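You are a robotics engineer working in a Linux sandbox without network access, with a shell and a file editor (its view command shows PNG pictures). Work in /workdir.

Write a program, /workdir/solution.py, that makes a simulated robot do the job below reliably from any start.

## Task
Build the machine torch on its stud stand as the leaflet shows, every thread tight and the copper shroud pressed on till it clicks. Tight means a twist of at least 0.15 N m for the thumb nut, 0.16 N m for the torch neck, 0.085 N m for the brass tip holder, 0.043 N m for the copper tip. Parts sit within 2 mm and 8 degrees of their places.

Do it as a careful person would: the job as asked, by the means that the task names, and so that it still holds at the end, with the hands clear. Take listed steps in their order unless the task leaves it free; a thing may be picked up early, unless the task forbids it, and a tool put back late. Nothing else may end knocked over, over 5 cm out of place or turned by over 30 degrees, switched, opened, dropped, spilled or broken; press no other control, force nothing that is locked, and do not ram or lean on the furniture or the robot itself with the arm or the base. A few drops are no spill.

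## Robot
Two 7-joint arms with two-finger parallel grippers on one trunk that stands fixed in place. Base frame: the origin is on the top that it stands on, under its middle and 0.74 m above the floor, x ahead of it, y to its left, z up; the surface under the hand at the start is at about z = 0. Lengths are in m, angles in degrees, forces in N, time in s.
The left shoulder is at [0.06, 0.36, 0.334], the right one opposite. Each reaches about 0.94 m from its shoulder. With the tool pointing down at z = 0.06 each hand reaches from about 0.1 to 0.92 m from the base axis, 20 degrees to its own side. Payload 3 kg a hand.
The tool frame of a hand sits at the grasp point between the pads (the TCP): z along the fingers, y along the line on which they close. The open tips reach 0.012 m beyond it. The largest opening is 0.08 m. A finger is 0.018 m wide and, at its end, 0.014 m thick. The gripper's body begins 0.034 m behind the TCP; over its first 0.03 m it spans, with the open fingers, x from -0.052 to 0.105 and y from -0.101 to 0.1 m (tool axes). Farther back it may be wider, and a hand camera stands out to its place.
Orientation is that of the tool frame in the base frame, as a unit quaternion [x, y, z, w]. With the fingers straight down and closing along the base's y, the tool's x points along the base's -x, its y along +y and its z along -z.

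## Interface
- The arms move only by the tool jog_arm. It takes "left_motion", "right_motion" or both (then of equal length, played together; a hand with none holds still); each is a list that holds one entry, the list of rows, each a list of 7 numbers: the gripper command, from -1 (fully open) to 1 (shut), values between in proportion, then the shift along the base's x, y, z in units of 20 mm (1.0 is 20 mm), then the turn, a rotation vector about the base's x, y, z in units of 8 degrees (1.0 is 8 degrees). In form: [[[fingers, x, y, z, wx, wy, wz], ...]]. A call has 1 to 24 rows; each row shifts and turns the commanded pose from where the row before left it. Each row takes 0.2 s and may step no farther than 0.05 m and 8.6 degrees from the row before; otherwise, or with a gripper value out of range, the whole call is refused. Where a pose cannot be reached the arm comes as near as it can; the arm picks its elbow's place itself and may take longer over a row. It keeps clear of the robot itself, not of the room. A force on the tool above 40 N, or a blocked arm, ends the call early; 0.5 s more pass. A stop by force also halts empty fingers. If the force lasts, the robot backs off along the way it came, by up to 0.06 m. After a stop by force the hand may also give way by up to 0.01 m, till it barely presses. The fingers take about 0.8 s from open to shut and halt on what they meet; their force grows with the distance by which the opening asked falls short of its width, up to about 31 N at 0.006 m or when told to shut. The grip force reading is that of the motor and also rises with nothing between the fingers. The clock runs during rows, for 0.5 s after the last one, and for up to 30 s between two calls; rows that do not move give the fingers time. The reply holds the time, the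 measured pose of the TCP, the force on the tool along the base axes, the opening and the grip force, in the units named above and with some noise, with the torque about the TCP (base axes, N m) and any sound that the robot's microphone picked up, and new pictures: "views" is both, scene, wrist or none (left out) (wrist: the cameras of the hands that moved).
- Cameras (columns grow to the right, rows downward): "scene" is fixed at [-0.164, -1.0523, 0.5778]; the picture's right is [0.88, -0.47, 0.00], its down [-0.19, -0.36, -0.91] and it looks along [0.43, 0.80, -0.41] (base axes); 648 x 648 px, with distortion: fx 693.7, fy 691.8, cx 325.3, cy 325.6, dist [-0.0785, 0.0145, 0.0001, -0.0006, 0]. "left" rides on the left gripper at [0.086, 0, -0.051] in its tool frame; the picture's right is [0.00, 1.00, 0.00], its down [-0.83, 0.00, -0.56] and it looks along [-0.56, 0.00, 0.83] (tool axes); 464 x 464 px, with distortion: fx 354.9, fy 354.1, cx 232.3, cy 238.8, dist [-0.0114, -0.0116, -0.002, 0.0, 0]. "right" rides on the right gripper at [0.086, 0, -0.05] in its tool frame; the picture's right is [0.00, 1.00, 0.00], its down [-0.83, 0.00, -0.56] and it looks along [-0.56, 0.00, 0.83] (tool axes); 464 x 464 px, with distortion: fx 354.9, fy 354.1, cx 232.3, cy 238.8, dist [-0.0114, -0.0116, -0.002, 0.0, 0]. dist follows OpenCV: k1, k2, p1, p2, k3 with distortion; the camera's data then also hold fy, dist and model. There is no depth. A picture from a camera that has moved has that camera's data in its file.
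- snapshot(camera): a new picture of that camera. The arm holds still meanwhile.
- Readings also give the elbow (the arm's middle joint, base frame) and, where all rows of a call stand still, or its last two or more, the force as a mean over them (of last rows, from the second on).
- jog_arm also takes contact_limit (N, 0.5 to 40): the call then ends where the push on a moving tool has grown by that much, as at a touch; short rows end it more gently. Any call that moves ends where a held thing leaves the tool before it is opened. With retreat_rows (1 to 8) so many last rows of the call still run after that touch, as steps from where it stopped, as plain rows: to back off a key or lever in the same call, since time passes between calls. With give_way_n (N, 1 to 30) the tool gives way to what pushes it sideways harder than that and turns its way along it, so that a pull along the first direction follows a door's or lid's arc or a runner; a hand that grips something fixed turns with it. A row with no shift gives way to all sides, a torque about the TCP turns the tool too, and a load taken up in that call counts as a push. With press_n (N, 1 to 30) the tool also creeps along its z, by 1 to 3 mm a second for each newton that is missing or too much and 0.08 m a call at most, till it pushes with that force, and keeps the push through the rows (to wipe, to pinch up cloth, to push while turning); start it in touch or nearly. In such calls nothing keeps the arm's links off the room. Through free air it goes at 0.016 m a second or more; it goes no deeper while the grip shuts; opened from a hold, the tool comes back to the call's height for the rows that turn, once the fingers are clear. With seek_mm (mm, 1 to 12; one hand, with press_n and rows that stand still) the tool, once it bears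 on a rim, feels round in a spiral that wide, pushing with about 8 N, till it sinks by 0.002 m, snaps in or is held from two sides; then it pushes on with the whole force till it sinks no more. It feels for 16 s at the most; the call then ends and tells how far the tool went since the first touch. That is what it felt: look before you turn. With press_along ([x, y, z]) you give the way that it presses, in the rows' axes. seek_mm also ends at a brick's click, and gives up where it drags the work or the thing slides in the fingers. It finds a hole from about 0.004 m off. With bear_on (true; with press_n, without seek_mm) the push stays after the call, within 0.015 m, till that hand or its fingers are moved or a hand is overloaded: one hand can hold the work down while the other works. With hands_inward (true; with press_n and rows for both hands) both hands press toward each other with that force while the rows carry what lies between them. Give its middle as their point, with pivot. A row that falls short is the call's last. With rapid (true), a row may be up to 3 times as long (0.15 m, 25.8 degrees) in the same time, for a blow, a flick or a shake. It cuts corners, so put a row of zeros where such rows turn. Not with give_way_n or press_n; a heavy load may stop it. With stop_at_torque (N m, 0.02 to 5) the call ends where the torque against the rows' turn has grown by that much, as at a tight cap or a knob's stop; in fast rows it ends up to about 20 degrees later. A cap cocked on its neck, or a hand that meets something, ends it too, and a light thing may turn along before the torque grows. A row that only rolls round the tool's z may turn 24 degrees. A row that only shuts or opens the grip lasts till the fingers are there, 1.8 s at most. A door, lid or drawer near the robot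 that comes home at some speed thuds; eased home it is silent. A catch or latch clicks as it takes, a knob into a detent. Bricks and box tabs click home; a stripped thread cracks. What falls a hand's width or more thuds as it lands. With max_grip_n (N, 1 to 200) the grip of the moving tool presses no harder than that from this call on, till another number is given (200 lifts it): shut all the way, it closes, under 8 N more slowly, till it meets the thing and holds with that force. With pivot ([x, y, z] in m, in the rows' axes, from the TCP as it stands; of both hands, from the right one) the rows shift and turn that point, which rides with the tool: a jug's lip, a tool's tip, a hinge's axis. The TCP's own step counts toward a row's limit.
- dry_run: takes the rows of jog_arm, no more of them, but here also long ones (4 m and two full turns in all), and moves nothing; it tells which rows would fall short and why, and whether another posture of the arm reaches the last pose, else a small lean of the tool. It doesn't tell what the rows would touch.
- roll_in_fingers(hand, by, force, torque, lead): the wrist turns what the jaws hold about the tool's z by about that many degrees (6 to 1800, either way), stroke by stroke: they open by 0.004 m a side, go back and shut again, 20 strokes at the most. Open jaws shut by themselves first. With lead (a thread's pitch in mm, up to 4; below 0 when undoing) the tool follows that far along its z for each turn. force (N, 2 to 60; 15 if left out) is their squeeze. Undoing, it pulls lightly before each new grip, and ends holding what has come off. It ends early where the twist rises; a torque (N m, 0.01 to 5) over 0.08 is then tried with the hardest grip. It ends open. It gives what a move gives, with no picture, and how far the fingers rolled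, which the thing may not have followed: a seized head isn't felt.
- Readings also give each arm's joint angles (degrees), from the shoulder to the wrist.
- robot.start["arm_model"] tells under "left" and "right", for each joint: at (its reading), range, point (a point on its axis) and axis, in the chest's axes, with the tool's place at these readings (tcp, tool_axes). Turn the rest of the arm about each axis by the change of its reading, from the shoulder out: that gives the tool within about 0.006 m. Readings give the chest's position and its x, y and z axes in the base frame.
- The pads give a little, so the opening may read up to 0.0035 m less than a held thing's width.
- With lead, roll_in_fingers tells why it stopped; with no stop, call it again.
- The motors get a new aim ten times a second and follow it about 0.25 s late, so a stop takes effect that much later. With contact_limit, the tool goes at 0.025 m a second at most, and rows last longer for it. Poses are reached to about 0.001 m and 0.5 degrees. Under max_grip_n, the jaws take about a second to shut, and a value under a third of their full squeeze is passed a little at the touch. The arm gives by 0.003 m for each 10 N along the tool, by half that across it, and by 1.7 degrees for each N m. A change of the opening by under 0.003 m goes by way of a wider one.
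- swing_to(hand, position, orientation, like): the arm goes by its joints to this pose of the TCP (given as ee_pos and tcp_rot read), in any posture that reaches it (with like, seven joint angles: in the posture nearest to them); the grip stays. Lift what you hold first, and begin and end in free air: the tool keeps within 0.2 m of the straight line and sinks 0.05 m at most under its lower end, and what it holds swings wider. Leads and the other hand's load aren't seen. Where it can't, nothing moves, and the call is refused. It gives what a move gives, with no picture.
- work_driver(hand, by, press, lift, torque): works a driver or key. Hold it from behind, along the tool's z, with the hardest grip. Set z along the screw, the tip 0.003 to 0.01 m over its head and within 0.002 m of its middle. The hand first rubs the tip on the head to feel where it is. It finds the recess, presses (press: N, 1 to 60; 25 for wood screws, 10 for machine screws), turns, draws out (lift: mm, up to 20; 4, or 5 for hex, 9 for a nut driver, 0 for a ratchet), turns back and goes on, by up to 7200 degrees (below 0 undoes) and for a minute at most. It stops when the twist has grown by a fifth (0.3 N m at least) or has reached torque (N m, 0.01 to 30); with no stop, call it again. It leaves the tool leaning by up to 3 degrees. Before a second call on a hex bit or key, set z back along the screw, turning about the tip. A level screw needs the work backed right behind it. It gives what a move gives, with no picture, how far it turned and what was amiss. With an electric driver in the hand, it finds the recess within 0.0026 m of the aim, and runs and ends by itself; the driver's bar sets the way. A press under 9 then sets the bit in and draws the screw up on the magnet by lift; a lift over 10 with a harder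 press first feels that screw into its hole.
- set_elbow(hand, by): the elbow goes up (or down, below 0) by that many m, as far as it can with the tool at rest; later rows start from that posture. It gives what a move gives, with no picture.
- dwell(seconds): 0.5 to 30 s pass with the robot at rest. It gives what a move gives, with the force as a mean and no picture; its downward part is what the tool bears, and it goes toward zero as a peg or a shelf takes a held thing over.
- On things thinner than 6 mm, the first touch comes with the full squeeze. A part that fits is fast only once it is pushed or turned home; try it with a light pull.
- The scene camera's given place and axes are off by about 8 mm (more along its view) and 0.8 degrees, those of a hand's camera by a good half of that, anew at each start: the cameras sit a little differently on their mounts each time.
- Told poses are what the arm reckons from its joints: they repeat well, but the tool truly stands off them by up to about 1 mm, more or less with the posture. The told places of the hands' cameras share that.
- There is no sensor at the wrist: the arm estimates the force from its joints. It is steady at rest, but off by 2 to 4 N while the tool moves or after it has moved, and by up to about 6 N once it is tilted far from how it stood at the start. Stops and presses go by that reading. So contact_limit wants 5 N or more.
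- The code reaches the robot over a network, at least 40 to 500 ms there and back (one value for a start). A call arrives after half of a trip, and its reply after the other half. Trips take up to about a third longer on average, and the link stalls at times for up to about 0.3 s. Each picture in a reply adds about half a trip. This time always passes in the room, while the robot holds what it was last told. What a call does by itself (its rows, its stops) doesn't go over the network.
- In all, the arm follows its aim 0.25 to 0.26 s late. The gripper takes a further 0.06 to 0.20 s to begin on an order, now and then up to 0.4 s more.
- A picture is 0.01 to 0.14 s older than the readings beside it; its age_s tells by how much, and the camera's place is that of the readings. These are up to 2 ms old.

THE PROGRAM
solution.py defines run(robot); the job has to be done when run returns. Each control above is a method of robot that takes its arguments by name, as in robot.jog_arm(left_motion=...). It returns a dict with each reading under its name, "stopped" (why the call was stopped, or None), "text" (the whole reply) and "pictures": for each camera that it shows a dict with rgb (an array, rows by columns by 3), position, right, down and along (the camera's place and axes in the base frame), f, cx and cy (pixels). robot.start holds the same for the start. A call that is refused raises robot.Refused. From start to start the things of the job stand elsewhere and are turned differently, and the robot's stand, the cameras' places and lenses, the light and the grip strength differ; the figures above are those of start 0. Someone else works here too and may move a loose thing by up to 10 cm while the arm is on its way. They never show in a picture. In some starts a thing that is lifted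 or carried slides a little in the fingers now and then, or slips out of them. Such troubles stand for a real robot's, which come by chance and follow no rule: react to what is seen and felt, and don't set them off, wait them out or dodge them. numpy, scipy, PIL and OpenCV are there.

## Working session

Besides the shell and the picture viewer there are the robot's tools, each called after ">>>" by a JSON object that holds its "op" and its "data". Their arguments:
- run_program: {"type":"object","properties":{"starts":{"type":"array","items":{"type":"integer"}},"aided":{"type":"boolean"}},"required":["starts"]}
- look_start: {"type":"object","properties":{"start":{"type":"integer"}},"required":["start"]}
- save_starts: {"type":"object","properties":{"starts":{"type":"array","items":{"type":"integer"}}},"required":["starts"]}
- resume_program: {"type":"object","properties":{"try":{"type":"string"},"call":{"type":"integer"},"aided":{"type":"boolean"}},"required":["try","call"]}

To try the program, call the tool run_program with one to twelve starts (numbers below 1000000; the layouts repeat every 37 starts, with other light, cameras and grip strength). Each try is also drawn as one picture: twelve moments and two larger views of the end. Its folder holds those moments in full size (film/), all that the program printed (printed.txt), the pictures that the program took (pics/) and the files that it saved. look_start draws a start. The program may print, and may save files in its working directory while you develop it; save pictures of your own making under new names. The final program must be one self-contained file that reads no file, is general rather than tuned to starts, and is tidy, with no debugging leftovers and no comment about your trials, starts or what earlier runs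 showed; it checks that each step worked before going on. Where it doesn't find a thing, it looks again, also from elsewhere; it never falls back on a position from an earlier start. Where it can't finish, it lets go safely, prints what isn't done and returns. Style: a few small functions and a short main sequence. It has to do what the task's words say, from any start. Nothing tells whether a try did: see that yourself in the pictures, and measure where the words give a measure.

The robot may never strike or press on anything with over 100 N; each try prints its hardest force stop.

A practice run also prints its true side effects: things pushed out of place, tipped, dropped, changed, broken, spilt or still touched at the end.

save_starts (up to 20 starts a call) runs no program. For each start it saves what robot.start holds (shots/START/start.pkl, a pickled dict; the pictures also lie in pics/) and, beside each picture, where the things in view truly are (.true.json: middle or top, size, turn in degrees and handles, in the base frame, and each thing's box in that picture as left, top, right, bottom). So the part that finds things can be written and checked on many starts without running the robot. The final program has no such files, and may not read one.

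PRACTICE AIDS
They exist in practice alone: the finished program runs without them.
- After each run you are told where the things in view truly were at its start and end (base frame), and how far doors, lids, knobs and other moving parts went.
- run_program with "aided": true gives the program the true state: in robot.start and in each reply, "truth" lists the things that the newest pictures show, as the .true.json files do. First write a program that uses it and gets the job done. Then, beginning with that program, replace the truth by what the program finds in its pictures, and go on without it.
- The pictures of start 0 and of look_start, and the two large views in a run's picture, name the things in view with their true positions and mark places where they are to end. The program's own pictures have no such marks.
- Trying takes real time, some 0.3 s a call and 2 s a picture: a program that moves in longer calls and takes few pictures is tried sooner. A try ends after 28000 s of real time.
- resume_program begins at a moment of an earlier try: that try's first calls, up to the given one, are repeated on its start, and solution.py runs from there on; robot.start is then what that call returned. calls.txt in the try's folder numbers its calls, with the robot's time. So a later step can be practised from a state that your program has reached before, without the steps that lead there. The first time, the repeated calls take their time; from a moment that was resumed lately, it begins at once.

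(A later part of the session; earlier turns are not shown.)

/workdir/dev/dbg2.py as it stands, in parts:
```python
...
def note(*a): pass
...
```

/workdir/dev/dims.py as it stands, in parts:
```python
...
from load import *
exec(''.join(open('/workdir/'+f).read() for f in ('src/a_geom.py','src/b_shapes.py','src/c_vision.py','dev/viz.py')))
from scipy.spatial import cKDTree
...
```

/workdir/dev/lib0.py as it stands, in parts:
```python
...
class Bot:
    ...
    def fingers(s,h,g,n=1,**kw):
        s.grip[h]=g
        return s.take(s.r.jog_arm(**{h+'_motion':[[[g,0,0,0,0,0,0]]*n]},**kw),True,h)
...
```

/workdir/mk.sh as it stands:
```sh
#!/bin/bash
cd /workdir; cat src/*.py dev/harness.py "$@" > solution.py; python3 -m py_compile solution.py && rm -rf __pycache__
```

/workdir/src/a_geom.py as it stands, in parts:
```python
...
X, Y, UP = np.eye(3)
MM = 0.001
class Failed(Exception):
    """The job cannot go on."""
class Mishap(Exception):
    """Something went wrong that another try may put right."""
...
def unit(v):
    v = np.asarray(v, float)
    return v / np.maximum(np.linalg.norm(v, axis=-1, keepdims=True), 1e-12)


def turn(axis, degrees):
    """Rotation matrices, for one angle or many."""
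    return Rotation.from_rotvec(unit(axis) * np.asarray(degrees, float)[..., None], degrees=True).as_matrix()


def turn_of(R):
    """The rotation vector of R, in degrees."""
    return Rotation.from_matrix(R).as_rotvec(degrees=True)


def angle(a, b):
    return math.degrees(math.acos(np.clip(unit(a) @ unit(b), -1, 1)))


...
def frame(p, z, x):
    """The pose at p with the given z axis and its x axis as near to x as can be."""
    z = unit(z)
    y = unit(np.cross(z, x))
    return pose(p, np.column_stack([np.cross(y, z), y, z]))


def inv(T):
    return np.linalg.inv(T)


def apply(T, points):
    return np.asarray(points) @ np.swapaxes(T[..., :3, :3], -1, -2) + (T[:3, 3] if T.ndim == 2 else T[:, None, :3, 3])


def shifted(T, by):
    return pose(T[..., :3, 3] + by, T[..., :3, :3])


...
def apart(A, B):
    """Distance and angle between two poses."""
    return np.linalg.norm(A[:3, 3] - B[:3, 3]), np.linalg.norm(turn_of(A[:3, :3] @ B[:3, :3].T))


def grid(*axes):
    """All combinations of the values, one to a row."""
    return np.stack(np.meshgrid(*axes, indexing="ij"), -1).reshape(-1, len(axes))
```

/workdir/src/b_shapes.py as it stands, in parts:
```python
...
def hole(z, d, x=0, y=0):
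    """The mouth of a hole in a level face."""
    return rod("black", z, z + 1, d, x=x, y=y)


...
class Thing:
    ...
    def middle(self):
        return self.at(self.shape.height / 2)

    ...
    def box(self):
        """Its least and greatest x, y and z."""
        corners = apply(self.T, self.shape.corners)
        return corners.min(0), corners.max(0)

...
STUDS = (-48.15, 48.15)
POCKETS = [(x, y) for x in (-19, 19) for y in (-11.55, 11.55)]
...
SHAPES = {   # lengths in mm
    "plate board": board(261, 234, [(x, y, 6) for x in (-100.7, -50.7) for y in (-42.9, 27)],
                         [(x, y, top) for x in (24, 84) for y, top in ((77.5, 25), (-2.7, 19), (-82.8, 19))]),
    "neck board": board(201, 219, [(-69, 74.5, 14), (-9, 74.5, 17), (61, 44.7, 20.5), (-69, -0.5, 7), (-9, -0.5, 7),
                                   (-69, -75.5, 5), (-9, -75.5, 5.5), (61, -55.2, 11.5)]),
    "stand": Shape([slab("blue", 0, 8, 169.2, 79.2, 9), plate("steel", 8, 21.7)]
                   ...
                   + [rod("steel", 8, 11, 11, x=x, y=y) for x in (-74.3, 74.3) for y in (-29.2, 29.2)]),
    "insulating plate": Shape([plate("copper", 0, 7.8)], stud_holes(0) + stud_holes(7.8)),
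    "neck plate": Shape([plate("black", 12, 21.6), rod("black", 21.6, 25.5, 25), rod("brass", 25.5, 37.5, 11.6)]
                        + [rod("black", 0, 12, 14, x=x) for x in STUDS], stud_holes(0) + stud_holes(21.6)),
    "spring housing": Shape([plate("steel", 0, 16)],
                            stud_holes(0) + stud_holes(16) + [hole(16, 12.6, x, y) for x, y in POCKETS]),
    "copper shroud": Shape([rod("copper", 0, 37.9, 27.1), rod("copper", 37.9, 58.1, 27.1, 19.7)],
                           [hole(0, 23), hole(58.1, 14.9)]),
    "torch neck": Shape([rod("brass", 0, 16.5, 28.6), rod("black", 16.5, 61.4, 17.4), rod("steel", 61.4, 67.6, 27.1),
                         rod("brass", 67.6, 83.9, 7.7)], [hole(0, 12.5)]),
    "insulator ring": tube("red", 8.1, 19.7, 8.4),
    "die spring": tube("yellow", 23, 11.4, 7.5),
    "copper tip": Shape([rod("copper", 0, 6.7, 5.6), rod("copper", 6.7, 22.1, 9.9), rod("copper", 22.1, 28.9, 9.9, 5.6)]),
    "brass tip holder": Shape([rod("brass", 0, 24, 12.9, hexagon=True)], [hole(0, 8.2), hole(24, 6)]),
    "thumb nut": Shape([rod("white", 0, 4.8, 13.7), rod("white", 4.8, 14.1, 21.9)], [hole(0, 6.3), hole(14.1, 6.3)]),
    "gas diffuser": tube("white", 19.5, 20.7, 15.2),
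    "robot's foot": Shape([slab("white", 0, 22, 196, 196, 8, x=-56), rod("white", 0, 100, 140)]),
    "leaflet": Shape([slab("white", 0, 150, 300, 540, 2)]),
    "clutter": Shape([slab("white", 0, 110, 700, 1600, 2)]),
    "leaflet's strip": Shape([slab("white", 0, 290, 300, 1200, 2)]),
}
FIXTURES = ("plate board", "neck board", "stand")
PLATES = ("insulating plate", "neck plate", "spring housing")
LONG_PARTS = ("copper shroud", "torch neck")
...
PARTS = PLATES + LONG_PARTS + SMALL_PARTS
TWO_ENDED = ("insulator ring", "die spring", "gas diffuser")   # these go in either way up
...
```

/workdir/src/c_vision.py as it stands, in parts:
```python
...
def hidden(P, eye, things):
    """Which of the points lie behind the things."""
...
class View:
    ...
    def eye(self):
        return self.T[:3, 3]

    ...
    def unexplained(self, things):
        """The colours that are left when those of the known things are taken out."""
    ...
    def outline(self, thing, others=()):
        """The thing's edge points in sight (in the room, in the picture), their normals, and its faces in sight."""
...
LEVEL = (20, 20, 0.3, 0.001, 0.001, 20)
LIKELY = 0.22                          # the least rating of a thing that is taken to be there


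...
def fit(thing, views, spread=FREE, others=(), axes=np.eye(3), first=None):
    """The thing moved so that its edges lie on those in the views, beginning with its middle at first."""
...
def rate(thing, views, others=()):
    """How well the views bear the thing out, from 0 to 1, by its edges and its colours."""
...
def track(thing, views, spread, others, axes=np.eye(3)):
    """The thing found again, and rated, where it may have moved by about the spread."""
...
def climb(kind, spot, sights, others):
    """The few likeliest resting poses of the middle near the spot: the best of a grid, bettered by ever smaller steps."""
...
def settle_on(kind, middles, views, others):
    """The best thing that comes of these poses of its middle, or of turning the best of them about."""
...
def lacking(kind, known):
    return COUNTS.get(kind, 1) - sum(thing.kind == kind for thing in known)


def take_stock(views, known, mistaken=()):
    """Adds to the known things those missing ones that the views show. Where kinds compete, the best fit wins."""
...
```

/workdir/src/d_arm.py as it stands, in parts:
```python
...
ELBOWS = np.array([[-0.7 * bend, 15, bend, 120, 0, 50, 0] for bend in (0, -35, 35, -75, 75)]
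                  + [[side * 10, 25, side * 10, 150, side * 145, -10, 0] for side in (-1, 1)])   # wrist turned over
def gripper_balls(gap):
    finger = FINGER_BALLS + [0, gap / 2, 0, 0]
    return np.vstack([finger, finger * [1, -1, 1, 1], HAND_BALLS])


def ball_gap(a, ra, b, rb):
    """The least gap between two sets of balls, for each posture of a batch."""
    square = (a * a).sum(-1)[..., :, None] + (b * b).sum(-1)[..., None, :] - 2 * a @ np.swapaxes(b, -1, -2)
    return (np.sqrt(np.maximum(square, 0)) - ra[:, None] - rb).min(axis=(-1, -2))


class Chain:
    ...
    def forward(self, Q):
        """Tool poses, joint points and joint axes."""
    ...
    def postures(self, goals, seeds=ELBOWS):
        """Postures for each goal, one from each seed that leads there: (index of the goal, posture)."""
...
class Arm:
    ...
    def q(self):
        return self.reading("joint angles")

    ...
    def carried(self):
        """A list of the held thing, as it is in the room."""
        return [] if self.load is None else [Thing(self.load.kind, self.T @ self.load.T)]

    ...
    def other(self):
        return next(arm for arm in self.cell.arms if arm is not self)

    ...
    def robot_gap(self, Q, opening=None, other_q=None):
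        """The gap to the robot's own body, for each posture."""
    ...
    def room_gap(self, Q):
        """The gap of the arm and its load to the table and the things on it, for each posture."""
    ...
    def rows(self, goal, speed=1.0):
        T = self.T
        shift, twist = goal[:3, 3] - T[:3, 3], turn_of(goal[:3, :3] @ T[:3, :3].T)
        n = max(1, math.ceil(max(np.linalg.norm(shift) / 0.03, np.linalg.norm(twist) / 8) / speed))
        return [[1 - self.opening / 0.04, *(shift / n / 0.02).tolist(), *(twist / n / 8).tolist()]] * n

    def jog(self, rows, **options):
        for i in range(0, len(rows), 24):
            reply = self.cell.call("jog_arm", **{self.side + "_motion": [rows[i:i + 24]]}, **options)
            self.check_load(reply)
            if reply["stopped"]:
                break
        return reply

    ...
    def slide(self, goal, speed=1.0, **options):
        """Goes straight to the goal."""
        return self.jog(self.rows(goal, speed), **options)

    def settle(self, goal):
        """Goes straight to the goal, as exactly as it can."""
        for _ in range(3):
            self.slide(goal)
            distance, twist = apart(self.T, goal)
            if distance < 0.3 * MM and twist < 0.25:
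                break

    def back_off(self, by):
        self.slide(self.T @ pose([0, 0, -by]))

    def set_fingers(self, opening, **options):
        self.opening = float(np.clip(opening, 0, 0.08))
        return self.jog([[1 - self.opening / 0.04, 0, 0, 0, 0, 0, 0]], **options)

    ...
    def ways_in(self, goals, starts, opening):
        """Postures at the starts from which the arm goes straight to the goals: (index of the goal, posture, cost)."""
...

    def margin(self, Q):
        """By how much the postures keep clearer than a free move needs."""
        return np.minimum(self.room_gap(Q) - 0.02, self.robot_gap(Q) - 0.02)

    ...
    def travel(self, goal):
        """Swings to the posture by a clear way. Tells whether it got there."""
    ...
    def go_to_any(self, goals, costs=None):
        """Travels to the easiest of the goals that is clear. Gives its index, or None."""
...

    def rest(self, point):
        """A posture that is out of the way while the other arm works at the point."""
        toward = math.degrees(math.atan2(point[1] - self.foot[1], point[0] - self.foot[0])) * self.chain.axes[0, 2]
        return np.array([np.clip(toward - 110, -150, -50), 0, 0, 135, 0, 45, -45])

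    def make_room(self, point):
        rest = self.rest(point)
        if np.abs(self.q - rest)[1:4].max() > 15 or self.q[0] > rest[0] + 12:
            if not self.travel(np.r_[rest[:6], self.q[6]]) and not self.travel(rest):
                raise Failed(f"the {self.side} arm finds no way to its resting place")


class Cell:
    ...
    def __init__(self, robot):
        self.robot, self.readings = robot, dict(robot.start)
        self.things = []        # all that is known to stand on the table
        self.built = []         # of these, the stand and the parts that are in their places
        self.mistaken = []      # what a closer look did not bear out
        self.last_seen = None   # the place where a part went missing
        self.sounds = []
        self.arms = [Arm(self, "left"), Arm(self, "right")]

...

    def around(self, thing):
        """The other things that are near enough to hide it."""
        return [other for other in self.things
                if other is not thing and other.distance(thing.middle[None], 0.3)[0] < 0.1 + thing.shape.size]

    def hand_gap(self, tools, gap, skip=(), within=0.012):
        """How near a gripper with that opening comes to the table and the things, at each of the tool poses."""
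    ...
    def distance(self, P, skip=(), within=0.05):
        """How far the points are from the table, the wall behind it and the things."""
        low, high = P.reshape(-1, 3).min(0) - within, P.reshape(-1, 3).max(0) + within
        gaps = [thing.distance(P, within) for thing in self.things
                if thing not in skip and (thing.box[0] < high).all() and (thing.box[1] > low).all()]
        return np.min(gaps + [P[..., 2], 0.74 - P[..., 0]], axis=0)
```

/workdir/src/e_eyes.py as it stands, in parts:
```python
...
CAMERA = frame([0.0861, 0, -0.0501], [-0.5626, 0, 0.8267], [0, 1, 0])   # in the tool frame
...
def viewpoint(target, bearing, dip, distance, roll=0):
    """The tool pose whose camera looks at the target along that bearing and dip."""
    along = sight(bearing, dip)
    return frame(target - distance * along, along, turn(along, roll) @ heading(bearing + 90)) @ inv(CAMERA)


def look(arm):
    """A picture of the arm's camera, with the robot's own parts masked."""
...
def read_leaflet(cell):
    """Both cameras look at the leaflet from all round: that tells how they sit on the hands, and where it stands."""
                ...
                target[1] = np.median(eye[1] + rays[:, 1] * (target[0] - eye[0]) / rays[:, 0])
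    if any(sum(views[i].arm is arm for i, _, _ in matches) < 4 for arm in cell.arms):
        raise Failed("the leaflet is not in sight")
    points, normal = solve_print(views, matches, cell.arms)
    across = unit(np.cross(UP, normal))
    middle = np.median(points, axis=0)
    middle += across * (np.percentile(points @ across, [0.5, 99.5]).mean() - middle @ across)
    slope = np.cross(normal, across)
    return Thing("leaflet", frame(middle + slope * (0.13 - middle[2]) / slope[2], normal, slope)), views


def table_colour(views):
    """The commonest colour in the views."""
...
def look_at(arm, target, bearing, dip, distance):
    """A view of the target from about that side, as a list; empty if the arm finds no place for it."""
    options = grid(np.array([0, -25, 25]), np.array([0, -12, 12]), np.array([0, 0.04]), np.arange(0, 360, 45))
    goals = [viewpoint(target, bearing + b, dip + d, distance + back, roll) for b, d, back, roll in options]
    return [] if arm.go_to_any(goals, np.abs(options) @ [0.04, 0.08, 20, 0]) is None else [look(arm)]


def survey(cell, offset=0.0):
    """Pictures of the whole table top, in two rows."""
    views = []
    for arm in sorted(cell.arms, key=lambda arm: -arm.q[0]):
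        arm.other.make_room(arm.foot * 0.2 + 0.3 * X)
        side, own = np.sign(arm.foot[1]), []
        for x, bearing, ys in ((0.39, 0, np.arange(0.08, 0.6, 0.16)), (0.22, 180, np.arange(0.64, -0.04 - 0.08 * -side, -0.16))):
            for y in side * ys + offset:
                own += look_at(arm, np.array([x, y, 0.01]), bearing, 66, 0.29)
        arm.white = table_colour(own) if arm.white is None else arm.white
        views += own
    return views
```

```bash
cd /workdir && python3 - <<'E'
s=open('src/e_eyes.py').read()
i=s.index('def survey(')
s=s[:i]+'''def survey(cell, offset=0.0):
    """Pictures of the whole table top, in two rows."""
    stops = [(0.39, y, 0) for y in (0.08, 0.24, 0.4, 0.56)] + [(0.22, y, 180) for y in (0.64, 0.48, 0.32, 0.16, 0)]
    views = []
    for arm in sorted(cell.arms, key=lambda arm: -arm.q[0]):
        arm.other.make_room(arm.foot * 0.2 + 0.3 * X)
        own = [view for x, y, bearing in stops
               for view in look_at(arm, np.array([x, y * np.sign(arm.foot[1]) + offset, 0.01]), bearing, 66, 0.29)]
        arm.white = table_colour(own) if arm.white is None else arm.white
        views += own
    return views


def views_round(cell, point, distance, count=2, others=()):
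    """Pictures of the point from different sides, taken by the arm that is best placed for it."""
    options = grid(np.arange(0, 360, 30), np.array([54, 66, 78]), np.array([0, 0.04]))
    goals = np.array([viewpoint(point, bearing, dip, distance + back) for bearing, dip, back in options])
    probes = point + 0.01 * np.vstack([np.eye(3), -np.eye(3)[:2]])
    costs = options @ [0, 0.04, 25] + [6 * hidden(probes, (goal @ CAMERA)[:3, 3], others).mean() for goal in goals]
    views, free = [], np.ones(len(options), bool)
    for arm in sorted(cell.arms, key=lambda arm: arm.unease(point)):
        arm.other.make_room(point)
        while len(views) < count and (k := arm.go_to_any(goals[free], costs[free])) is not None:
            views.append(look(arm))
            free &= np.abs((options[:, 0] - options[free][k, 0] + 180) % 360 - 180) > 75
        if len(views) == count:
            break
    return views


def refresh(cell, views, target=None):
    """Brings what is known of the loose parts up to date with the views."""
    for thing in sorted(cell.loose, key=lambda thing: thing is not target):
        others = cell.around(thing)
        middles = [thing.T @ pose(thing.shape.middle)]
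        if thing is target:
            middles += list(climb(thing.kind, thing.middle, [(view, view.unexplained(others)) for view in views], others))
        elif sum(view.outline(thing, others)[-1] > 0.6 for view in views) < 2:
            continue
        seen = settle_on(thing.kind, middles, views, others)
        note('   refresh', thing.kind, thing is target, round(seen.score, 2), (seen.middle * 1000).round(1), ((seen.middle - thing.middle) * 1000).round(1), round(angle(seen.axis, UP)))
        if seen.score > (SURE if thing is target else LIKELY):
            thing.T, thing.score = seen.T, seen.score
        else:
            cell.things.remove(thing)
            cell.mistaken.append(thing)
            cell.last_seen = thing.middle * [1, 1, 0]
    take_stock(views, cell.things, cell.mistaken)


def inspect(cell, thing):
    """Measures a loose part from close by."""
    views = views_round(cell, thing.middle, 0.145 + thing.shape.size, 2, cell.around(thing))
    if len(views) < 2:
        raise Mishap(f"no hand gets a view of the {thing.kind}")
    refresh(cell, views, thing)
    if thing not in cell.things:
        raise Mishap(f"the {thing.kind} is not where it was")


def find(cell, kind):
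    """A loose part of that kind. If none is known, it is looked for: where one went missing, then everywhere."""
    for offset in (None, 0.08, -0.04, 0.0):
        if any(thing.kind == kind for thing in cell.loose):
            break
        if offset is not None:
            refresh(cell, survey(cell, offset))
        elif cell.last_seen is not None:
            refresh(cell, views_round(cell, cell.last_seen, 0.3, 3))
    found = [thing for thing in cell.loose if thing.kind == kind]
    if not found:
        raise Failed(f"no {kind} is in sight")
    return max(found, key=lambda thing: thing.score)
'''
open('src/e_eyes.py','w').write(s)

s=open('src/c_vision.py').read()
s=s.replace('''LIKELY = 0.22                          # the least rating of a thing that is taken to be there
''','''LIKELY, SURE = 0.22, 0.3               # the least ratings of a thing that is taken to be there, from afar and close by
''')
open('src/c_vision.py','w').write(s)

s=open('src/d_arm.py').read()
s=s.replace('''    def rest(self, point):''','''    def unease(self, point):
        """How badly the arm is placed for work at the point."""
        return abs(np.linalg.norm((point - self.foot)[:2]) - 0.48) + 0.08 * (self.q[0] < self.other.q[0])

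    def rest(self, point):''')
open('src/d_arm.py','w').write(s)
E
cat > src/f_plan.py <<'E'

# ------------------------------------------------------------------ planning

DOWN = np.diag([-1.0, 1, -1])   # the axes of a tool that points down
STANDOFF = 0.075                # from here a hand goes straight to a part
HOLD = np.dtype([("T", float, (4, 4)), ("width", float), ("pitch", float), ("cost", float)])   # T: the tool in the part's frame


def opening_for(kind):
    return SHAPES[kind].width + 9 * MM


def backed(tools, by):
    return tools @ pose([0, 0, -by])


def tilt_of(tools):
    return np.degrees(np.arccos(np.clip(-tools[..., 2, 2], -1, 1)))


def band_holds(shape, band):
    """The ways to hold a part by one of its solids."""
    step = max(1, round((band.z1 - band.z0) / MM / 8)) * MM
    asides = np.array([0, -14, 14, -30, 30] if band.a else [0, -4, 4]) * MM
    pitch, x, z = grid(np.arange(-170, 181, 10), asides, np.arange(band.z0 - 3 * MM, band.z1 + 4 * MM, step)).T
    T = backed(pose(np.column_stack([x, 0 * x, z]), turn(Y, pitch) @ DOWN), 4 * MM)
    line = np.arange(band.z0 + 0.25 * MM, band.z1, 0.5 * MM)
    on_pad = (line[:, None] * UP + (np.clip(x, -band.a, band.a)[:, None] * X - T[:, :3, 3])[:, None]) @ T[:, :3, :3]
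    inside = np.minimum(9 * MM - np.abs(on_pad[..., 0]), 10 * MM - np.abs(on_pad[..., 2] - 2 * MM))
    touch = np.clip(inside / (3 * MM), 0, 1)
    length = touch.sum(1) / 2   # mm of the band that lie well on the pads
    lever = np.hypot(touch @ line / np.maximum(touch.sum(1), 1) - shape.height / 2, x * (band.a > 0))
    width = 2 * (band.b + band.r0)
    cost = np.maximum(0, 12 - length) / 6 + lever / 0.04 + 2 * (1 - width / shape.width) + np.abs(x) * 100 * (band.a == 0)
    hand = gripper_balls(width)
    P = apply(T, hand[:, :3])
    margins = np.where(hand[:, 3] > 0.01, 4 * MM, -0.5 * MM)
    clear = (shape.distance(P) - hand[:, 3] > margins).all(1) & (length > 3.5)
    for wider in (solid for solid in shape.solids if solid.b + solid.r0 > band.b + band.r0 + MM):
        clear &= (wider.distance(P) - hand[:, 3]).min(1) > 1.5 * MM
    return np.array(list(zip(T, [width] * len(T), pitch, cost)), HOLD)[clear]


@lru_cache(maxsize=None)
def holds(kind):
    shape = SHAPES[kind]
    bands = [s for s in shape.solids if s.r0 == s.r1 and s.x == 0 and (s.a > 0) == (kind in PLATES) and s.r0 > 4 * MM]
    return np.sort(np.concatenate([band_holds(shape, band) for band in bands]), order="cost")


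def symmetries(kind):
    """The turns about its middle that leave a part as it is."""
    shape = SHAPES[kind]
    yaws = turn(UP, np.arange(0, 360, 180 if kind in PLATES else 15 if shape.round else 60))
    R = np.concatenate([yaws, yaws @ turn(X, 180)]) if kind in TWO_ENDED else yaws
    return pose(shape.middle, R) @ pose(-shape.middle)


def hand_room(cell, tools, opening, skip):
    """What speaks against the open hand going to each of the tool poses; infinite where it has no room."""
    cost = np.zeros(len(tools))
    for back, least, weight in ((0, 0.4, 0.1), (7, 1, 0.25), (18, 1.5, 0.1), (35, 2, 0.05), (55, 2, 0.05)):
        left = np.flatnonzero(np.isfinite(cost))
        if len(left):
            gap = cell.hand_gap(backed(tools[left], back * MM), opening, skip, 6 * MM) / MM
            cost[left] += np.where(gap < least, np.inf, weight * (6 - gap))
    return cost


def reachable(cell, arms, tools, starts, costs, opening, skip):
    """Those tool poses that have room and are in reach, the best first: (cost, index, arm, posture at its start)."""
    order = np.argsort(costs)[:min(np.isfinite(costs).sum(), 4000)]
    pool = []
    for some in np.split(order, [n for n in (100, 300, 700, 1500, 2500) if n < len(order)]):
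        room = hand_room(cell, tools[some], opening, skip)
        ceiling = costs[some].max(initial=0) + 3
        some, room = some[np.isfinite(room)], room[np.isfinite(room)]
        for arm in arms if len(some) else ():
            index, Q, effort = arm.ways_in(tools[some], starts[some], opening)
            pool += zip(costs[some[index]] + room[index] + effort, some[index], [arm] * len(Q), Q)
        pool.sort(key=lambda way: way[0])
        while pool and pool[0][0] < ceiling:
            yield pool.pop(0)
    yield from pool


def placing_holds(cell, kind, seats, skip):
    """The holds by which the part can be set down on one of the seats, with that in their cost."""
    options = holds(kind)[np.abs(holds(kind)["pitch"]) <= 30]
    seats = seats[::1 + len(seats) // 13]
    room = hand_room(cell, (seats[:, None] @ options["T"]).reshape(-1, 4, 4), opening_for(kind), skip)
    options["cost"] += room.reshape(len(seats), -1).min(0) + np.abs(options["pitch"]) / 20
    return np.sort(options[np.isfinite(options["cost"])], order="cost")


def hands_gap(giver, giver_opening, takers, taker_opening):
    """The gap between one hand and another, for each pose of the other."""
    a, b = (gripper_balls(opening).astype(np.float32) for opening in (giver_opening, taker_opening))
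    return ball_gap(apply((inv(giver) @ takers).astype(np.float32), b[:, :3]), b[:, 3], a[:, :3], a[:, 3])


def partners(kind, giver, options):
    """Those holds (with T in the part's frame) by which one hand can take the part from another, and their turns."""
    opening, S = opening_for(kind), symmetries(kind)
    turns, index = np.repeat(S, len(options), 0), np.tile(np.arange(len(options)), len(S))
    takers = options[index]
    for giver_back, taker_back in ((0, 0), (0, 10), (10, 0), (0, 25), (25, 0), (0, 50)):
        gap = hands_gap(backed(giver, giver_back * MM), opening, backed(turns @ takers["T"], taker_back * MM), opening)
        takers["cost"] += np.maximum(0, 6 * MM - gap) * 100
        takers, turns = takers[gap > 1.5 * MM], turns[gap > 1.5 * MM]
        if not len(takers):
            break
    order = np.argsort(takers["cost"])
    return takers[order], turns[order]


def spread_out(options, count=40):
    """The best few holds of each pitch."""
    rank = np.array([(options["pitch"][:i] == pitch).sum() for i, pitch in enumerate(options["pitch"])])
    return options[np.argsort(rank + 0.1 * options["cost"])[:count]]


def plan_pick(cell, thing, seats, skip):
    """The best way to take up the part for the seats: (cost, arm, posture, the part's pose turned to suit, hold)."""
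    direct = placing_holds(cell, thing.kind, seats, skip)
    if not len(direct):
        return None
    indirect = holds(thing.kind).copy()
    indirect["cost"] += direct["cost"][0] + 4
    options, poses = np.concatenate([direct, indirect]), thing.T @ symmetries(thing.kind)
    tools = (poses[:, None] @ options["T"]).reshape(-1, 4, 4)
    costs = np.tile(options["cost"], len(poses)) + (tilt_of(tools) / 30) ** 2 + cell.whim(len(tools))
    costs[(tilt_of(tools) > 50) | (apply(tools, [[-0.009, 0, 0.012], [0.009, 0, 0.012]])[..., 2].min(1) < 0)] = np.inf
    hopeless = set()
    for cost, k, arm, posture in reachable(cell, cell.arms, tools, backed(tools, STANDOFF), costs, opening_for(thing.kind), skip):
        s, h = divmod(k, len(options))
        if h < len(direct) or (h not in hopeless and len(partners(thing.kind, options["T"][h], spread_out(direct))[0])):
            return cost, arm, posture, poses[s], options[h]
        hopeless.add(h)
        if len(hopeless) > 60:
            break
    return None


def meetings(giver, between, count=150):
    """Poses of the giving tool, all over the space between the arms, with the taking tool at between from it."""
    rng, toward = np.random.default_rng(0), unit(giver.other.foot - giver.foot)
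    spread = angle(UP, between[:3, 2])
    points = rng.uniform([0.24, -0.14, 0.16], [0.42, 0.14, 0.34], (count, 3))
    normal = unit(np.cross(UP, between[:3, 2]) + 1e-6 * X)
    own = np.column_stack([np.cross(normal, UP), normal, UP])
    R = (turn(UP, rng.uniform(-50, 50, count)) @ turn(toward, rng.uniform(-25, 25, count))
         @ turn(np.cross(toward, UP), spread * rng.uniform(0.4, 0.9, count)) @ frame(0 * UP, -UP, -toward)[:3, :3] @ own.T)
    return pose(points, R)


def plan_handover(giver, seats):
    """Ways for the other hand to take the load, the best first: (postures of giver and taker, the load turned, hold)."""
    cell, taker, kind = giver.cell, giver.other, giver.load.kind
    options, turns = partners(kind, inv(giver.load.T), spread_out(placing_holds(cell, kind, seats, ())))
    ways = []
    for hold, load in list(zip(options, giver.load.T @ turns))[:12]:
        between = load @ hold["T"]
        tools = meetings(giver, between, 60)
        index, QA = giver.chain.postures(tools)
        keep = giver.margin(QA, taker.rest(tools[0, :3, 3])) > 0 if len(QA) else []
        index, QA = index[keep], QA[keep]
        for i, QB, effort in zip(*taker.ways_in(tools @ between, backed(tools @ between, STANDOFF), opening_for(kind))):
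            for qa in QA[index == i]:
                cost = hold["cost"] + effort + giver.effort(qa[None])[0] + tools[i, 2, 3] * 6 + tilt_of(tools[i] @ between) / 40
                ways.append((cost, qa, QB, load, hold))
        if len(ways) > 100:
            break
    for _, qa, qb, load, hold in sorted(ways, key=lambda way: way[0])[:60]:
        if taker.margin(qb, qa)[0] > 0:
            yield qa, qb, load, hold


def in_the_way(cell, thing, margin):
    """The loose parts that come nearer than the margin to the thing on its way up."""
    P = apply(thing.T, thing.shape.skin) + np.array([3, 7, 13, 22, 35])[:, None, None] * MM * UP
    return [other for other in cell.loose if other is not thing and other.distance(P).min() < margin]


def free_seats(cell, thing):
    """Poses in which the part can stand on the table or a board, well clear of everything."""
    ys = [other.T[1, 3] for other in cell.things]
    xs, ys = np.arange(0.08, 0.58, 0.004), np.arange(min(ys + [-0.44]), max(ys + [0.44]), 0.004)
    points = grid(xs, ys, np.array([6, 16, 24, 36, 50]) * MM).reshape(len(xs), len(ys), 5, 3)
    filled = cell.distance(points, [thing], 0.004) < 0.002
    on_board = filled[..., 0] & (cell.distance(points[..., 0, :], [t for t in cell.things if "board" not in t.kind]) < -0.002)
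    room = np.array([cv2.distanceTransform(np.pad(mask & ~filled[..., 1:].any(-1), 1).astype(np.uint8), cv2.DIST_L2, 5)[1:-1, 1:-1]
                     for mask in (~filled[..., 0], on_board)]) * 0.004 - thing.shape.radius
    level = points[..., 0, :] * [1, 1, 0]
    cost = np.linalg.norm(level - thing.middle, axis=-1) * 3 + np.maximum(0, 0.035 - room) * 150
    for point, reach in [(cell.built[0].T[:3, 3], 0.14 + thing.shape.radius)] + [(arm.foot, 0.24) for arm in cell.arms]:
        cost += np.maximum(0, reach - np.linalg.norm(level - point, axis=-1)) * 100
    cost += np.maximum(0, level[..., 0] - 0.44) * 50 + np.where(room < 4 * MM, np.inf, 0) + cell.whim(cost.size).reshape(cost.shape)
    floor, i, j = np.unravel_index(cost.argmin(), cost.shape)
    return pose(level[i, j] + floor * 12 * MM * UP, turn(UP, np.arange(0, 360, 30)))
E
python3 - <<'E'
s=open('/workdir/src/d_arm.py').read()
s=s.replace('''    def margin(self, Q):
        """By how much the postures keep clearer than a free move needs."""
        return np.minimum(self.room_gap(Q) - 0.02, self.robot_gap(Q) - 0.02)''','''    def margin(self, Q, other_q=None):
        """By how much the postures keep clearer than a free move needs."""
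        return np.minimum(self.room_gap(Q) - 0.02, self.robot_gap(Q, None, other_q) - 0.02)''')
s=s.replace('''    def around(self, thing):''','''    def whim(self, count):
        """Random costs that grow with the mishaps of the present step, so that a new try goes another way."""
        return np.random.default_rng(self.mishaps).random(count) * min(self.mishaps, 3)

    def around(self, thing):''')
s=s.replace('''        self.sounds = []
''','''        self.sounds, self.mishaps = [], 0
''')
open('/workdir/src/d_arm.py','w').write(s)
E
cat > src/g_work.py <<'E'

# ------------------------------------------------------------------ handling

STILL = [[1, 0, 0, 0, 0, 0, 0]] * 2   # rows in which a hand that holds something stands still


@dataclass
class Place:
    """Where a part is to go: its seats, how far above them it begins to go on and ends, and the thing under them."""
    seats: np.ndarray
    entry: float = 0.0
    base: Thing = None


def squeeze(kind):
    return 31 if kind in PLATES + LONG_PARTS else 16


def home_in(arm, thing, hold, others):
    """From the standoff, measures the part on the way in, and brings the open fingers round it."""
    level = angle(thing.axis, UP) % 90 < 0.1 or angle(thing.axis, UP) % 90 > 89.9
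    spread = (1.5, 1.5, 1) + (0.001 if level else 1.5,) * 2 + (3,)
    views, known = [], replace(thing)
    for back in (STANDOFF, 0.03):
        arm.slide(backed(thing.T @ hold, back))
        views.append(look(arm))
        seen = track(known, views, spread, others)
        note('   home_in', round(seen.score, 2), round(rate(seen, views[-1:], others), 2), ((seen.middle - known.middle) * 1000).round(1), turn_of(seen.T[:3, :3] @ known.T[:3, :3].T).round(1))
        if rate(seen, views[-1:], others) < LIKELY * min(1, views[-1].outline(seen, others)[-1] / 0.6):
            raise Mishap(f"the {thing.kind} is not where it was")
        thing.T = seen.T
    arm.slide(backed(thing.T @ hold, 0.012), contact_limit=10)
    arm.slide(thing.T @ hold, contact_limit=8)
    if apart(arm.T, thing.T @ hold)[0] > 2 * MM:
        raise Mishap(f"the fingers do not get round the {thing.kind}")
    return views


def grip(arm, thing, width):
    """Shuts the fingers on the part, which is the arm's load from then on."""
    arm.set_fingers(0, max_grip_n=squeeze(thing.kind))
    if not width - 3.5 * MM < arm.gap < width + 2.5 * MM:
        arm.set_fingers(opening_for(thing.kind))
        raise Mishap(f"the fingers did not shut on the {thing.kind}")
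    arm.load = Thing(thing.kind, inv(arm.T) @ thing.T)


def check_grip(arm, view):
    """Measures how the load sits in the fingers."""
    known, axes = arm.carried[0], arm.T[:3, :3]
    yaw = 0.001 if known.shape.round else 0.5
    seen = track(known, [view], (3, 0.5, 3, 0.5, 8, yaw), [], axes)
    shift, twist = np.linalg.norm(seen.middle - known.middle), apart(seen.T, known.T)[1]
    note('   check_grip', round(seen.score, 2), ((seen.middle - known.middle) @ axes * 1000).round(1), (turn_of(seen.T[:3, :3] @ known.T[:3, :3].T) @ axes).round(1))
    if seen.score < LIKELY:
        raise Mishap(f"the {known.kind} has shifted in the fingers")
    if shift < 1.5 * MM and twist < 4:
        seen = fit(known, [view], (0.3, 0.3, 0.3, 0.2, 0.5, yaw), [], axes)
    arm.load.T = inv(arm.T) @ seen.T


def lift(arm):
    """Raises the load till it is clear of what it stood on or between."""
    cell, held = arm.cell, arm.carried[0]
    rises = np.arange(0.015, 0.13, 0.005)
    gaps = cell.distance(apply(held.T, held.shape.skin) + rises[:, None, None] * UP).min(1)
    arm.slide(shifted(arm.T, rises[np.argmax(gaps > 0.012)] * UP), speed=0.4)
    arm.back_off(0.03)
    check_grip(arm, look(arm))


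def let_go(arm):
    """Opens the fingers and draws the hand back. Gives the part that it held."""
    thing, arm.load = arm.carried[0], None
    arm.set_fingers(opening_for(thing.kind))
    arm.slide(backed(arm.T, 0.015), speed=0.3)
    arm.back_off(0.045)
    return thing


def pick(cell, thing, plan):
    _, arm, posture, thing.T, hold = plan
    note('PICK', thing.kind, arm.side, round(plan[0], 1), hold["pitch"], (hold["T"][:3, 3] * 1000).round(1), round(float(tilt_of(thing.T @ hold["T"]))))
    arm.other.make_room(thing.middle)
    arm.set_fingers(opening_for(thing.kind))
    if not arm.travel(posture):
        raise Mishap(f"the hand finds no way to the {thing.kind}")
    home_in(arm, thing, hold["T"], cell.around(thing))
    grip(arm, thing, hold["width"])
    cell.things.remove(thing)
    lift(arm)
    return arm


def hand_over(giver, seats):
    """Passes the load to the other hand, which takes it so that it can go on the seats."""
    taker, kind = giver.other, giver.load.kind
    taker.set_fingers(opening_for(kind))
    for (giver_q, taker_q, giver.load.T, hold), _ in zip(plan_handover(giver, seats), range(6)):
        note('HANDOVER', giver_q.round(), taker_q.round(), hold["pitch"], (hold["T"][:3, 3] * 1000).round(1))
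        taker.make_room(giver.chain.forward(giver_q)[0][0, :3, 3])
        if giver.travel(giver_q) and taker.travel(taker_q):
            break
    else:
        raise Mishap(f"the hands find no way to pass the {kind} on")
    check_grip(giver, look(giver))
    thing = giver.carried[0]
    home_in(taker, thing, hold["T"], [])
    grip(taker, thing, hold["width"])
    let_go(giver)
    taker.back_off(0.03)
    giver.make_room(seats[0, :3, 3])
    check_grip(taker, look(taker))
    return taker


def clear_height(cell, seat, kind):
    """How far above the seat a part is clear of the things round it."""
    near = [thing for thing in cell.things if thing.distance(seat[None, :3, 3], 0.2)[0] < SHAPES[kind].radius + 0.05]
    return max([0] + [thing.box[1][2] - seat[2, 3] for thing in near if thing.kind in PARTS + FIXTURES]) + 0.022


def ways_to_put(arm, place):
    """Ways to set the load down, the best first: (the load turned to suit, posture above it, seat)."""
    kind = arm.load.kind
    loads = arm.load.T @ symmetries(kind)[[0, len(symmetries(kind)) // 2] if kind in TWO_ENDED else [0]]
    load = max(loads, key=lambda T: -T[2, 2])
    tools = place.seats @ inv(load)
    costs = np.where(tilt_of(tools) < 40, arm.cell.whim(len(tools)), np.inf)
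    starts = shifted(tools, clear_height(arm.cell, place.seats[0], kind) * UP)
    ways = reachable(arm.cell, [arm], tools, starts, costs, opening_for(kind), ())
    return [(load, posture, place.seats[k]) for (_, k, _, posture), _ in zip(ways, range(5))]


def aim(arm, place, seat):
    """Brings the load over the seat, measuring both by the camera. Gives the seat as this hand sees it."""
    cell, base = arm.cell, place.base
    high = clear_height(cell, seat, arm.load.kind) * UP
    aside = max((side * (0.02 + arm.load.shape.width / 2) * arm.T[:3, 1] for side in (-1, 1)),
                key=lambda shift: cell.hand_gap(shifted(arm.T, shift)[None], arm.gap, (), 0.02)[0])
    views, seen = [], seat
    for offsets in ([high + aside], [high, (place.entry + 0.006) * UP])[base is None:]:
        for offset in offsets:
            arm.slide(shifted(seen, offset) @ inv(arm.load.T))
        view = look(arm)
        check_grip(arm, view)
        view.carried = arm.carried
        views.append(view)
        if base is not None:
            found = track(base, views, (1.2, 1.2, 0.8, 0.001, 0.001, 0.001 if base.shape.round else 0.5), cell.around(base))
            note('   aim', round(found.score, 2), ((found.middle - base.middle) * 1000).round(1), turn_of(found.T[:3, :3] @ base.T[:3, :3].T).round(2))
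            seen = found.T @ inv(base.T) @ seat
    arm.settle(shifted(seen, (place.entry + 0.003) * UP) @ inv(arm.load.T))
    return seen


def lower(arm, seat, entry):
    """Lowers the load till it meets something; if that is a rim, feels for the hole. Tells whether it is down."""
    def height():
        return arm.carried[0].T[2, 3] - seat[2, 3]

    enough = np.clip(entry / 2, 1.7 * MM, 3 * MM) if entry else 4 * MM
    arm.slide(shifted(seat, -2.5 * MM * UP) @ inv(arm.load.T), contact_limit=6)
    note('   lower', round(height() * 1000, 1), 'of', round(entry * 1000, 1))
    for _ in range(2 if entry else 0):
        if height() > enough:
            arm.jog(STILL, press_n=9, seek_mm=3, press_along=[0, 0, -1])
            note('   sought', round(height() * 1000, 1), ((arm.carried[0].T[:2, 3] - seat[:2, 3]) * 1000).round(1))
        if enough < height() < entry - 3 * MM:
            arm.slide(shifted(arm.T, -(height() + 2 * MM) * UP), contact_limit=12)
            note('   lower', round(height() * 1000, 1))
    return height() < enough


def put(arm, place):
    """Brings the load onto its place, by way of the other hand if need be. Gives the arm that still holds it there."""
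    ways = ways_to_put(arm, place)
    if not ways:
        arm = hand_over(arm, place.seats)
        ways = ways_to_put(arm, place)
    arm.other.make_room(place.seats[0, :3, 3])
    for arm.load.T, posture, seat in ways:
        if arm.travel(posture):
            break
    else:
        raise Mishap(f"the hand finds no way to set the {arm.load.kind} down")
    note('PUT', arm.load.kind, arm.side, arm.q.round())
    for _ in range(3):
        seen = aim(arm, place, seat)
        if lower(arm, seen, place.entry):
            return arm, seen
        arm.slide(shifted(arm.T, (clear_height(arm.cell, seat, arm.load.kind) + seat[2, 3] - arm.carried[0].T[2, 3]) * UP), speed=0.4)
    raise Mishap(f"the {arm.load.kind} does not go on")


def blockers(cell, thing, place):
    """The loose parts that keep this one from going to the place, and else a plan to pick it."""
    found = in_the_way(cell, thing, -MM) + in_the_way(cell, Thing(thing.kind, place.seats[0]), 4 * MM)
    found = [other for other in found if other is not thing]
    plan = None if found else plan_pick(cell, thing, place.seats, [thing])
    if found or plan:
        return found, plan
    near = sorted((other for other in cell.loose if other is not thing), key=lambda other: min(
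        other.distance(np.array([thing.middle, place.seats[0, :3, 3]]), 0.2)) - other.box[1][2] / 2)
    for count in (1, 2, 4):
        if plan_pick(cell, thing, place.seats, [thing] + near[:count]):
            return near[:count][::-1], None
    raise Mishap(f"the hands have no room for the {thing.kind}")


def fetch(cell, thing, place, waiting=()):
    """Takes the part up for the place, after setting aside what is in its way. Gives the arm that holds it."""
    for _ in range(5):
        inspect(cell, thing)
        found, plan = blockers(cell, thing, place)
        if plan:
            return pick(cell, thing, plan)
        found = [other for other in found if other not in waiting]
        if not found:
            break
        set_aside(cell, found[0], (*waiting, thing))
    raise Mishap(f"the {thing.kind} is shut in")


def set_aside(cell, thing, waiting=()):
    """Stands a part upright on a free spot."""
    note('ASIDE', thing.kind, thing.middle.round(3))
    place = Place(free_seats(cell, thing))
    arm, seat = put(fetch(cell, thing, place, waiting), place)
    let_go(arm)
    cell.things.append(Thing(thing.kind, seat, thing.score))


def put_away(arm):
    """Lays the load down on a free spot, however it sits in the fingers."""
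    cell, held = arm.cell, arm.carried[0]
    spot = free_seats(cell, held)[0, :3, 3]
    arm.other.make_room(spot)
    if arm.go_to_any(pose(spot + (0.04 + 2 * held.shape.size) * UP, turn(UP, np.arange(0, 360, 30)) @ DOWN)) is None:
        raise Failed(f"the {arm.side} hand finds no place to lay the {held.kind} down")
    arm.slide(pose(spot + 0.013 * UP, arm.T[:3, :3]), contact_limit=6)
    let_go(arm)
    cell.last_seen = spot
E
cat > src/h_build.py <<'E'

# ------------------------------------------------------------------ the torch

@dataclass(frozen=True)
class Thread:
    start: float   # the height in mm at which the part rests on it, not yet turned
    pitch: float
    tight: float   # N m
    grip: float    # N; the fingers slip before the thread can come to harm
    tool: float    # the height of the tool over the part's bottom, in mm


@dataclass(frozen=True)
class Step:
    """A part, what it is aimed by, and the heights in mm at which its bottom begins to go on and ends."""
    kind: str
    base: str
    entry: float
    seat: float
    x: float = 0
    y: float = 0
    thread: Thread = None

    def pose(self, cell, height=None):
        return cell.built[0].T @ pose(np.array([self.x, self.y, self.seat if height is None else height]) * MM)

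    def place(self, cell):
        end = self.seat if self.thread is None else self.thread.start
        yaws = np.arange(0, 360, 180 if self.kind in PLATES else 15)
        base = next((thing for thing in cell.built if thing.kind == self.base), None)
        return Place(self.pose(cell, end) @ pose(R=turn(UP, yaws)), (self.entry - end) * MM, base)


STEPS = [
    Step("insulating plate", "stand", 84.7, 21.9),
    Step("spring housing", "stand", 84.7, 29.8),
    *[Step("die spring", "spring housing", 45.8, 34, x, y) for x, y in POCKETS],
    Step("neck plate", "stand", 84.7, 46),
    *[Step("thumb nut", "neck plate", 84.7, 67.8, x, 0, Thread(74.3, 1.0, 0.15, 31, 17.5)) for x in STUDS],
    Step("torch neck", "neck plate", 83.5, 72.1, thread=Thread(78.4, 2.0, 0.16, 26, 66)),
    Step("insulator ring", "torch neck", 156, 140.2),
    Step("brass tip holder", "torch neck", 156, 148.7, thread=Thread(152.9, 1.25, 0.085, 26, 20)),
    Step("gas diffuser", "brass tip holder", 172.7, 148.8),
    Step("copper tip", "torch neck", 172.7, 166, thread=Thread(169.4, 1.0, 0.043, 26, 21)),
    Step("copper shroud", "torch neck", 195, 139.8),
]
STROKE = 240   # degrees that the wrist turns in one go


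def roll(arm, degrees, pitch=0.0, **options):
    """Turns the tool about its own axis, clockwise for degrees above 0, following a thread of that pitch."""
    n, z = max(1, math.ceil(abs(degrees) / 24)), arm.T[:3, 2]
    row = [1 - arm.opening / 0.04, *(z * pitch * MM * degrees / 360 / n / 0.02).tolist(), *(z * degrees / n / 8).tolist()]
    return arm.jog([row] * n, **options)


def felt_twist(arm, count=1):
    replies = [arm.set_fingers(arm.opening) for _ in range(count)]
    return float(np.mean([reply[arm.side + "_moment"][2] for reply in replies]))


class Screwing:
    """Screws a part home that rests on its thread, stroke by stroke, watching it go down."""

    def __init__(self, cell, part, step):
        self.cell, self.part, self.step, self.thread = cell, part, step, step.thread
        self.arm = max(cell.arms, key=lambda arm: np.linalg.norm(part.middle - arm.foot))
        self.hold = pose([0, 0, self.thread.tool * MM], DOWN)
        self.others = cell.around(part)
        self.start = self.seat = None

    @property
    def height(self):
        return self.part.T[2, 3] - self.seat

    def come_down(self):
        """Brings the open hand round the part, with the wrist wound back."""
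        arm, part = self.arm, self.part
        arm.other.make_room(part.middle)
        arm.set_fingers(opening_for(part.kind))
        poses = part.T @ symmetries(part.kind)
        index, Q = arm.chain.postures(backed(poses @ self.hold, STANDOFF), ELBOWS[:1] + [10, 0, -15, 0, 0, 0, 0])
        k = np.argmin(np.abs(Q[:, 6] - 75) + 1000 * (Q[:, 6] > 108))
        if not arm.travel(Q[k]):
            raise Mishap(f"the hand finds no way to the {part.kind}")
        part.T = poses[index[k]]
        views = home_in(arm, part, self.hold, self.others)
        base = self.step.place(self.cell).base
        seen = track(base, views, (1.2, 1.2, 1, 0.001, 0.001, 0.5), self.cell.around(base))
        self.start, self.seat = arm.T, self.step.seat * MM + seen.T[2, 3] - base.T[2, 3]
        note('   come_down', arm.q.round(), 'height', round(self.height * 1000, 2), 'base', round(seen.score, 2), ((seen.middle - base.middle) * 1000).round(1))

    def wind_back(self):
        """Opens the fingers, turns back, measures the part, and gets ready to grip it again. Gives the degrees turned."""
        arm, part = self.arm, self.part
        arm.set_fingers(opening_for(part.kind))
        turned = (turn_of(arm.T[:3, :3] @ self.start[:3, :3].T) @ self.start[:3, 2] + 60) % 360 - 60
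        roll(arm, -turned)
        yaw = 0.001 if part.shape.round else 20
        seen = track(part, [look(arm)], (0.15, 0.15, 1.2, 0.001, 0.001, yaw), self.others)
        part.T = min(seen.T @ symmetries(part.kind), key=lambda T: apart(T @ self.hold, self.start)[1] + 1000 * (
            arm.q[6] - turn_of((T @ self.hold)[:3, :3] @ arm.T[:3, :3].T) @ arm.T[:3, 2] > 114))
        note('   stroke', round(turned), 'height', round(self.height * 1000, 2), round(seen.score, 2), arm.q.round())
        if seen.score < LIKELY:
            raise Mishap(f"the {part.kind} has come off its thread")
        if abs(arm.q[2]) > 45:
            arm.back_off(STANDOFF)
            self.come_down()
        else:
            arm.slide(part.T @ self.hold)
        return turned

    def run_down(self):
        idle = 0
        while idle < 3:
            before = self.height
            self.arm.set_fingers(0, max_grip_n=14)
            pressing = {"press_n": 5} if idle else {}
            roll(self.arm, STROKE, self.thread.pitch, stop_at_torque=0.15, **pressing)
            self.wind_back()
            stalled = before - self.height < 0.4 * self.thread.pitch * MM * STROKE / 360
            if self.height < 1.5 * MM and stalled:
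                return
            idle = idle + 1 if stalled else 0
        raise Mishap(f"the {self.part.kind} does not run down its thread")

    def tighten(self):
        """Turns on in small steps till the twist, felt as what falls away on letting go, is well over the least."""
        arm, goal = self.arm, 1.3 * self.thread.tight + 0.025
        for _ in range(3):
            free = felt_twist(arm)
            arm.set_fingers(0, max_grip_n=self.thread.grip)
            for _ in range(STROKE // 5):
                moment = roll(arm, 5, self.thread.pitch)[arm.side + "_moment"][2]
                if moment - free > goal:
                    held = felt_twist(arm, 3)
                    arm.set_fingers(opening_for(self.part.kind))
                    free = felt_twist(arm, 3)
                    note('   twist', round(held - free, 3), 'goal', round(goal, 3))
                    if held - free > goal:
                        return
                    arm.set_fingers(0)
            self.wind_back()
        raise Mishap(f"the {self.part.kind} does not get tight")

    def finish(self):
        self.come_down()
        self.run_down()
        self.tighten()
        self.arm.slide(backed(self.arm.T, 0.015), speed=0.3)
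        self.arm.back_off(0.045)
        seat = self.step.pose(self.cell)
        self.part.T = pose(seat[:3, 3], track(self.part, [look(self.arm)], (0.3, 0.3, 0.5, 0.001, 0.001, 20), self.others).T[:3, :3])


def press_home(arm, since):
    """Presses the shroud on till it clicks."""
    for force in (12, 25):
        arm.jog(STILL * 2, press_n=force, press_along=[0, 0, -1])
        if any("snap" in sound or "click" in sound for sound in arm.cell.sounds[since:]):
            return
    raise Mishap("the copper shroud does not click")


def is_in_place(cell, arm, part):
    """Whether the part is seen at its place: from where the hand is, else from two other sides."""
    others = cell.around(part)
    for closer in (False, True):
        views = views_round(cell, part.middle, 0.145 + part.shape.size) if closer else [look(arm)]
        seen = track(part, views, (0.4 + closer, 0.4 + closer, 3, 2, 2, 1), others)
        note('   in place', round(seen.score, 2), ((seen.middle - part.middle) * 1000).round(1), round(angle(seen.axis, UP), 1))
        if seen.score > LIKELY and np.linalg.norm(seen.middle - part.middle) < 2.5 * MM and angle(seen.axis, UP) < 6:
            return True
    return False


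def mount(cell, step):
    place, since = step.place(cell), len(cell.sounds)
    arm, seat = put(fetch(cell, find(cell, step.kind), place), place)
    if step.kind == "copper shroud":
        press_home(arm, since)
    let_go(arm)
    part, cell.last_seen = Thing(step.kind, seat), seat[:3, 3] * [1, 1, 0]
    if not is_in_place(cell, arm, part):
        raise Mishap(f"the {step.kind} is not in its place")
    cell.things.append(part)
    if step.thread:
        Screwing(cell, part, step).finish()
    part.T[:3, 3] = step.pose(cell)[:3, 3]
    cell.built.append(part)


def recover(cell):
    """Gets both hands empty and into free air."""
    for arm in cell.arms:
        if arm.load is None and arm.margin(arm.q)[0] < 0:
            arm.set_fingers(max(arm.gap + 6 * MM, arm.opening))
            arm.back_off(0.06)
    for arm in cell.arms:
        if arm.load is not None:
            put_away(arm)


def persist(cell, job, *arguments):
    """Does the job, with new tries after mishaps."""
    for cell.mishaps in range(8):
        try:
            if cell.mishaps:
                recover(cell)
            return job(cell, *arguments)
        except Mishap as mishap:
            print("trying again:", mishap)
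            note('MISHAP', mishap)
    raise Failed("too many mishaps")


def shut_in_later(cell):
    """The loose parts that would be hard to get at beside what is built before them."""
    found, things = [], list(cell.things)
    for step, following in zip([None] + STEPS, STEPS + [None]):
        if step:
            cell.things.append(Thing(step.kind, step.pose(cell)))
        loose = [thing for thing in things if thing.kind in PARTS]
        for thing in loose if following else ():
            if thing.kind == following.kind and thing not in found and cell.built[0].distance(thing.middle[None], 0.2)[0] < 0.11:
                plan = plan_pick(cell, thing, following.place(cell).seats, loose)
                if plan is None or plan[0] > 9:
                    found.append(thing)
    cell.things = things
    return found


def clear_the_stand(cell):
    while crowding := shut_in_later(cell):
        set_aside(cell, max(crowding, key=lambda thing: thing.box[1][2]))


def get_bearings(cell):
    """Finds the leaflet, the stand, the boards and the parts, keeping high over the table till then."""
    clutter = Thing("clutter", pose([0.3, 0, 0]))
    cell.things = [clutter, Thing("leaflet's strip", pose([0.57, 0, 0]))]
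    leaflet = read_leaflet(cell)
    cell.things = [clutter, leaflet]
    known, views = [leaflet] + [Thing("robot's foot", pose(arm.foot)) for arm in cell.arms], []
    for offset in (0, 0.08):
        if any(lacking(kind, known) for kind in FIXTURES + PARTS):
            views += survey(cell, offset)
            take_stock(views, known)
    cell.things, cell.built = known, [thing for thing in known if thing.kind == "stand"]
    if not cell.built:
        raise Failed("the stand is not in sight")
E
sed -i 's/    return Thing("leaflet", frame(middle + slope \* (0.13 - middle\[2\]) \/ slope\[2\], normal, slope)), views/    return Thing("leaflet", frame(middle + slope * (0.13 - middle[2]) \/ slope[2], normal, slope))/' src/e_eyes.py; grep -n 'Thing("leaflet"' src/e_eyes.py; ./mk.sh
```

```text
105:    return Thing("leaflet", frame(middle + slope * (0.13 - middle[2]) / slope[2], normal, slope))
```

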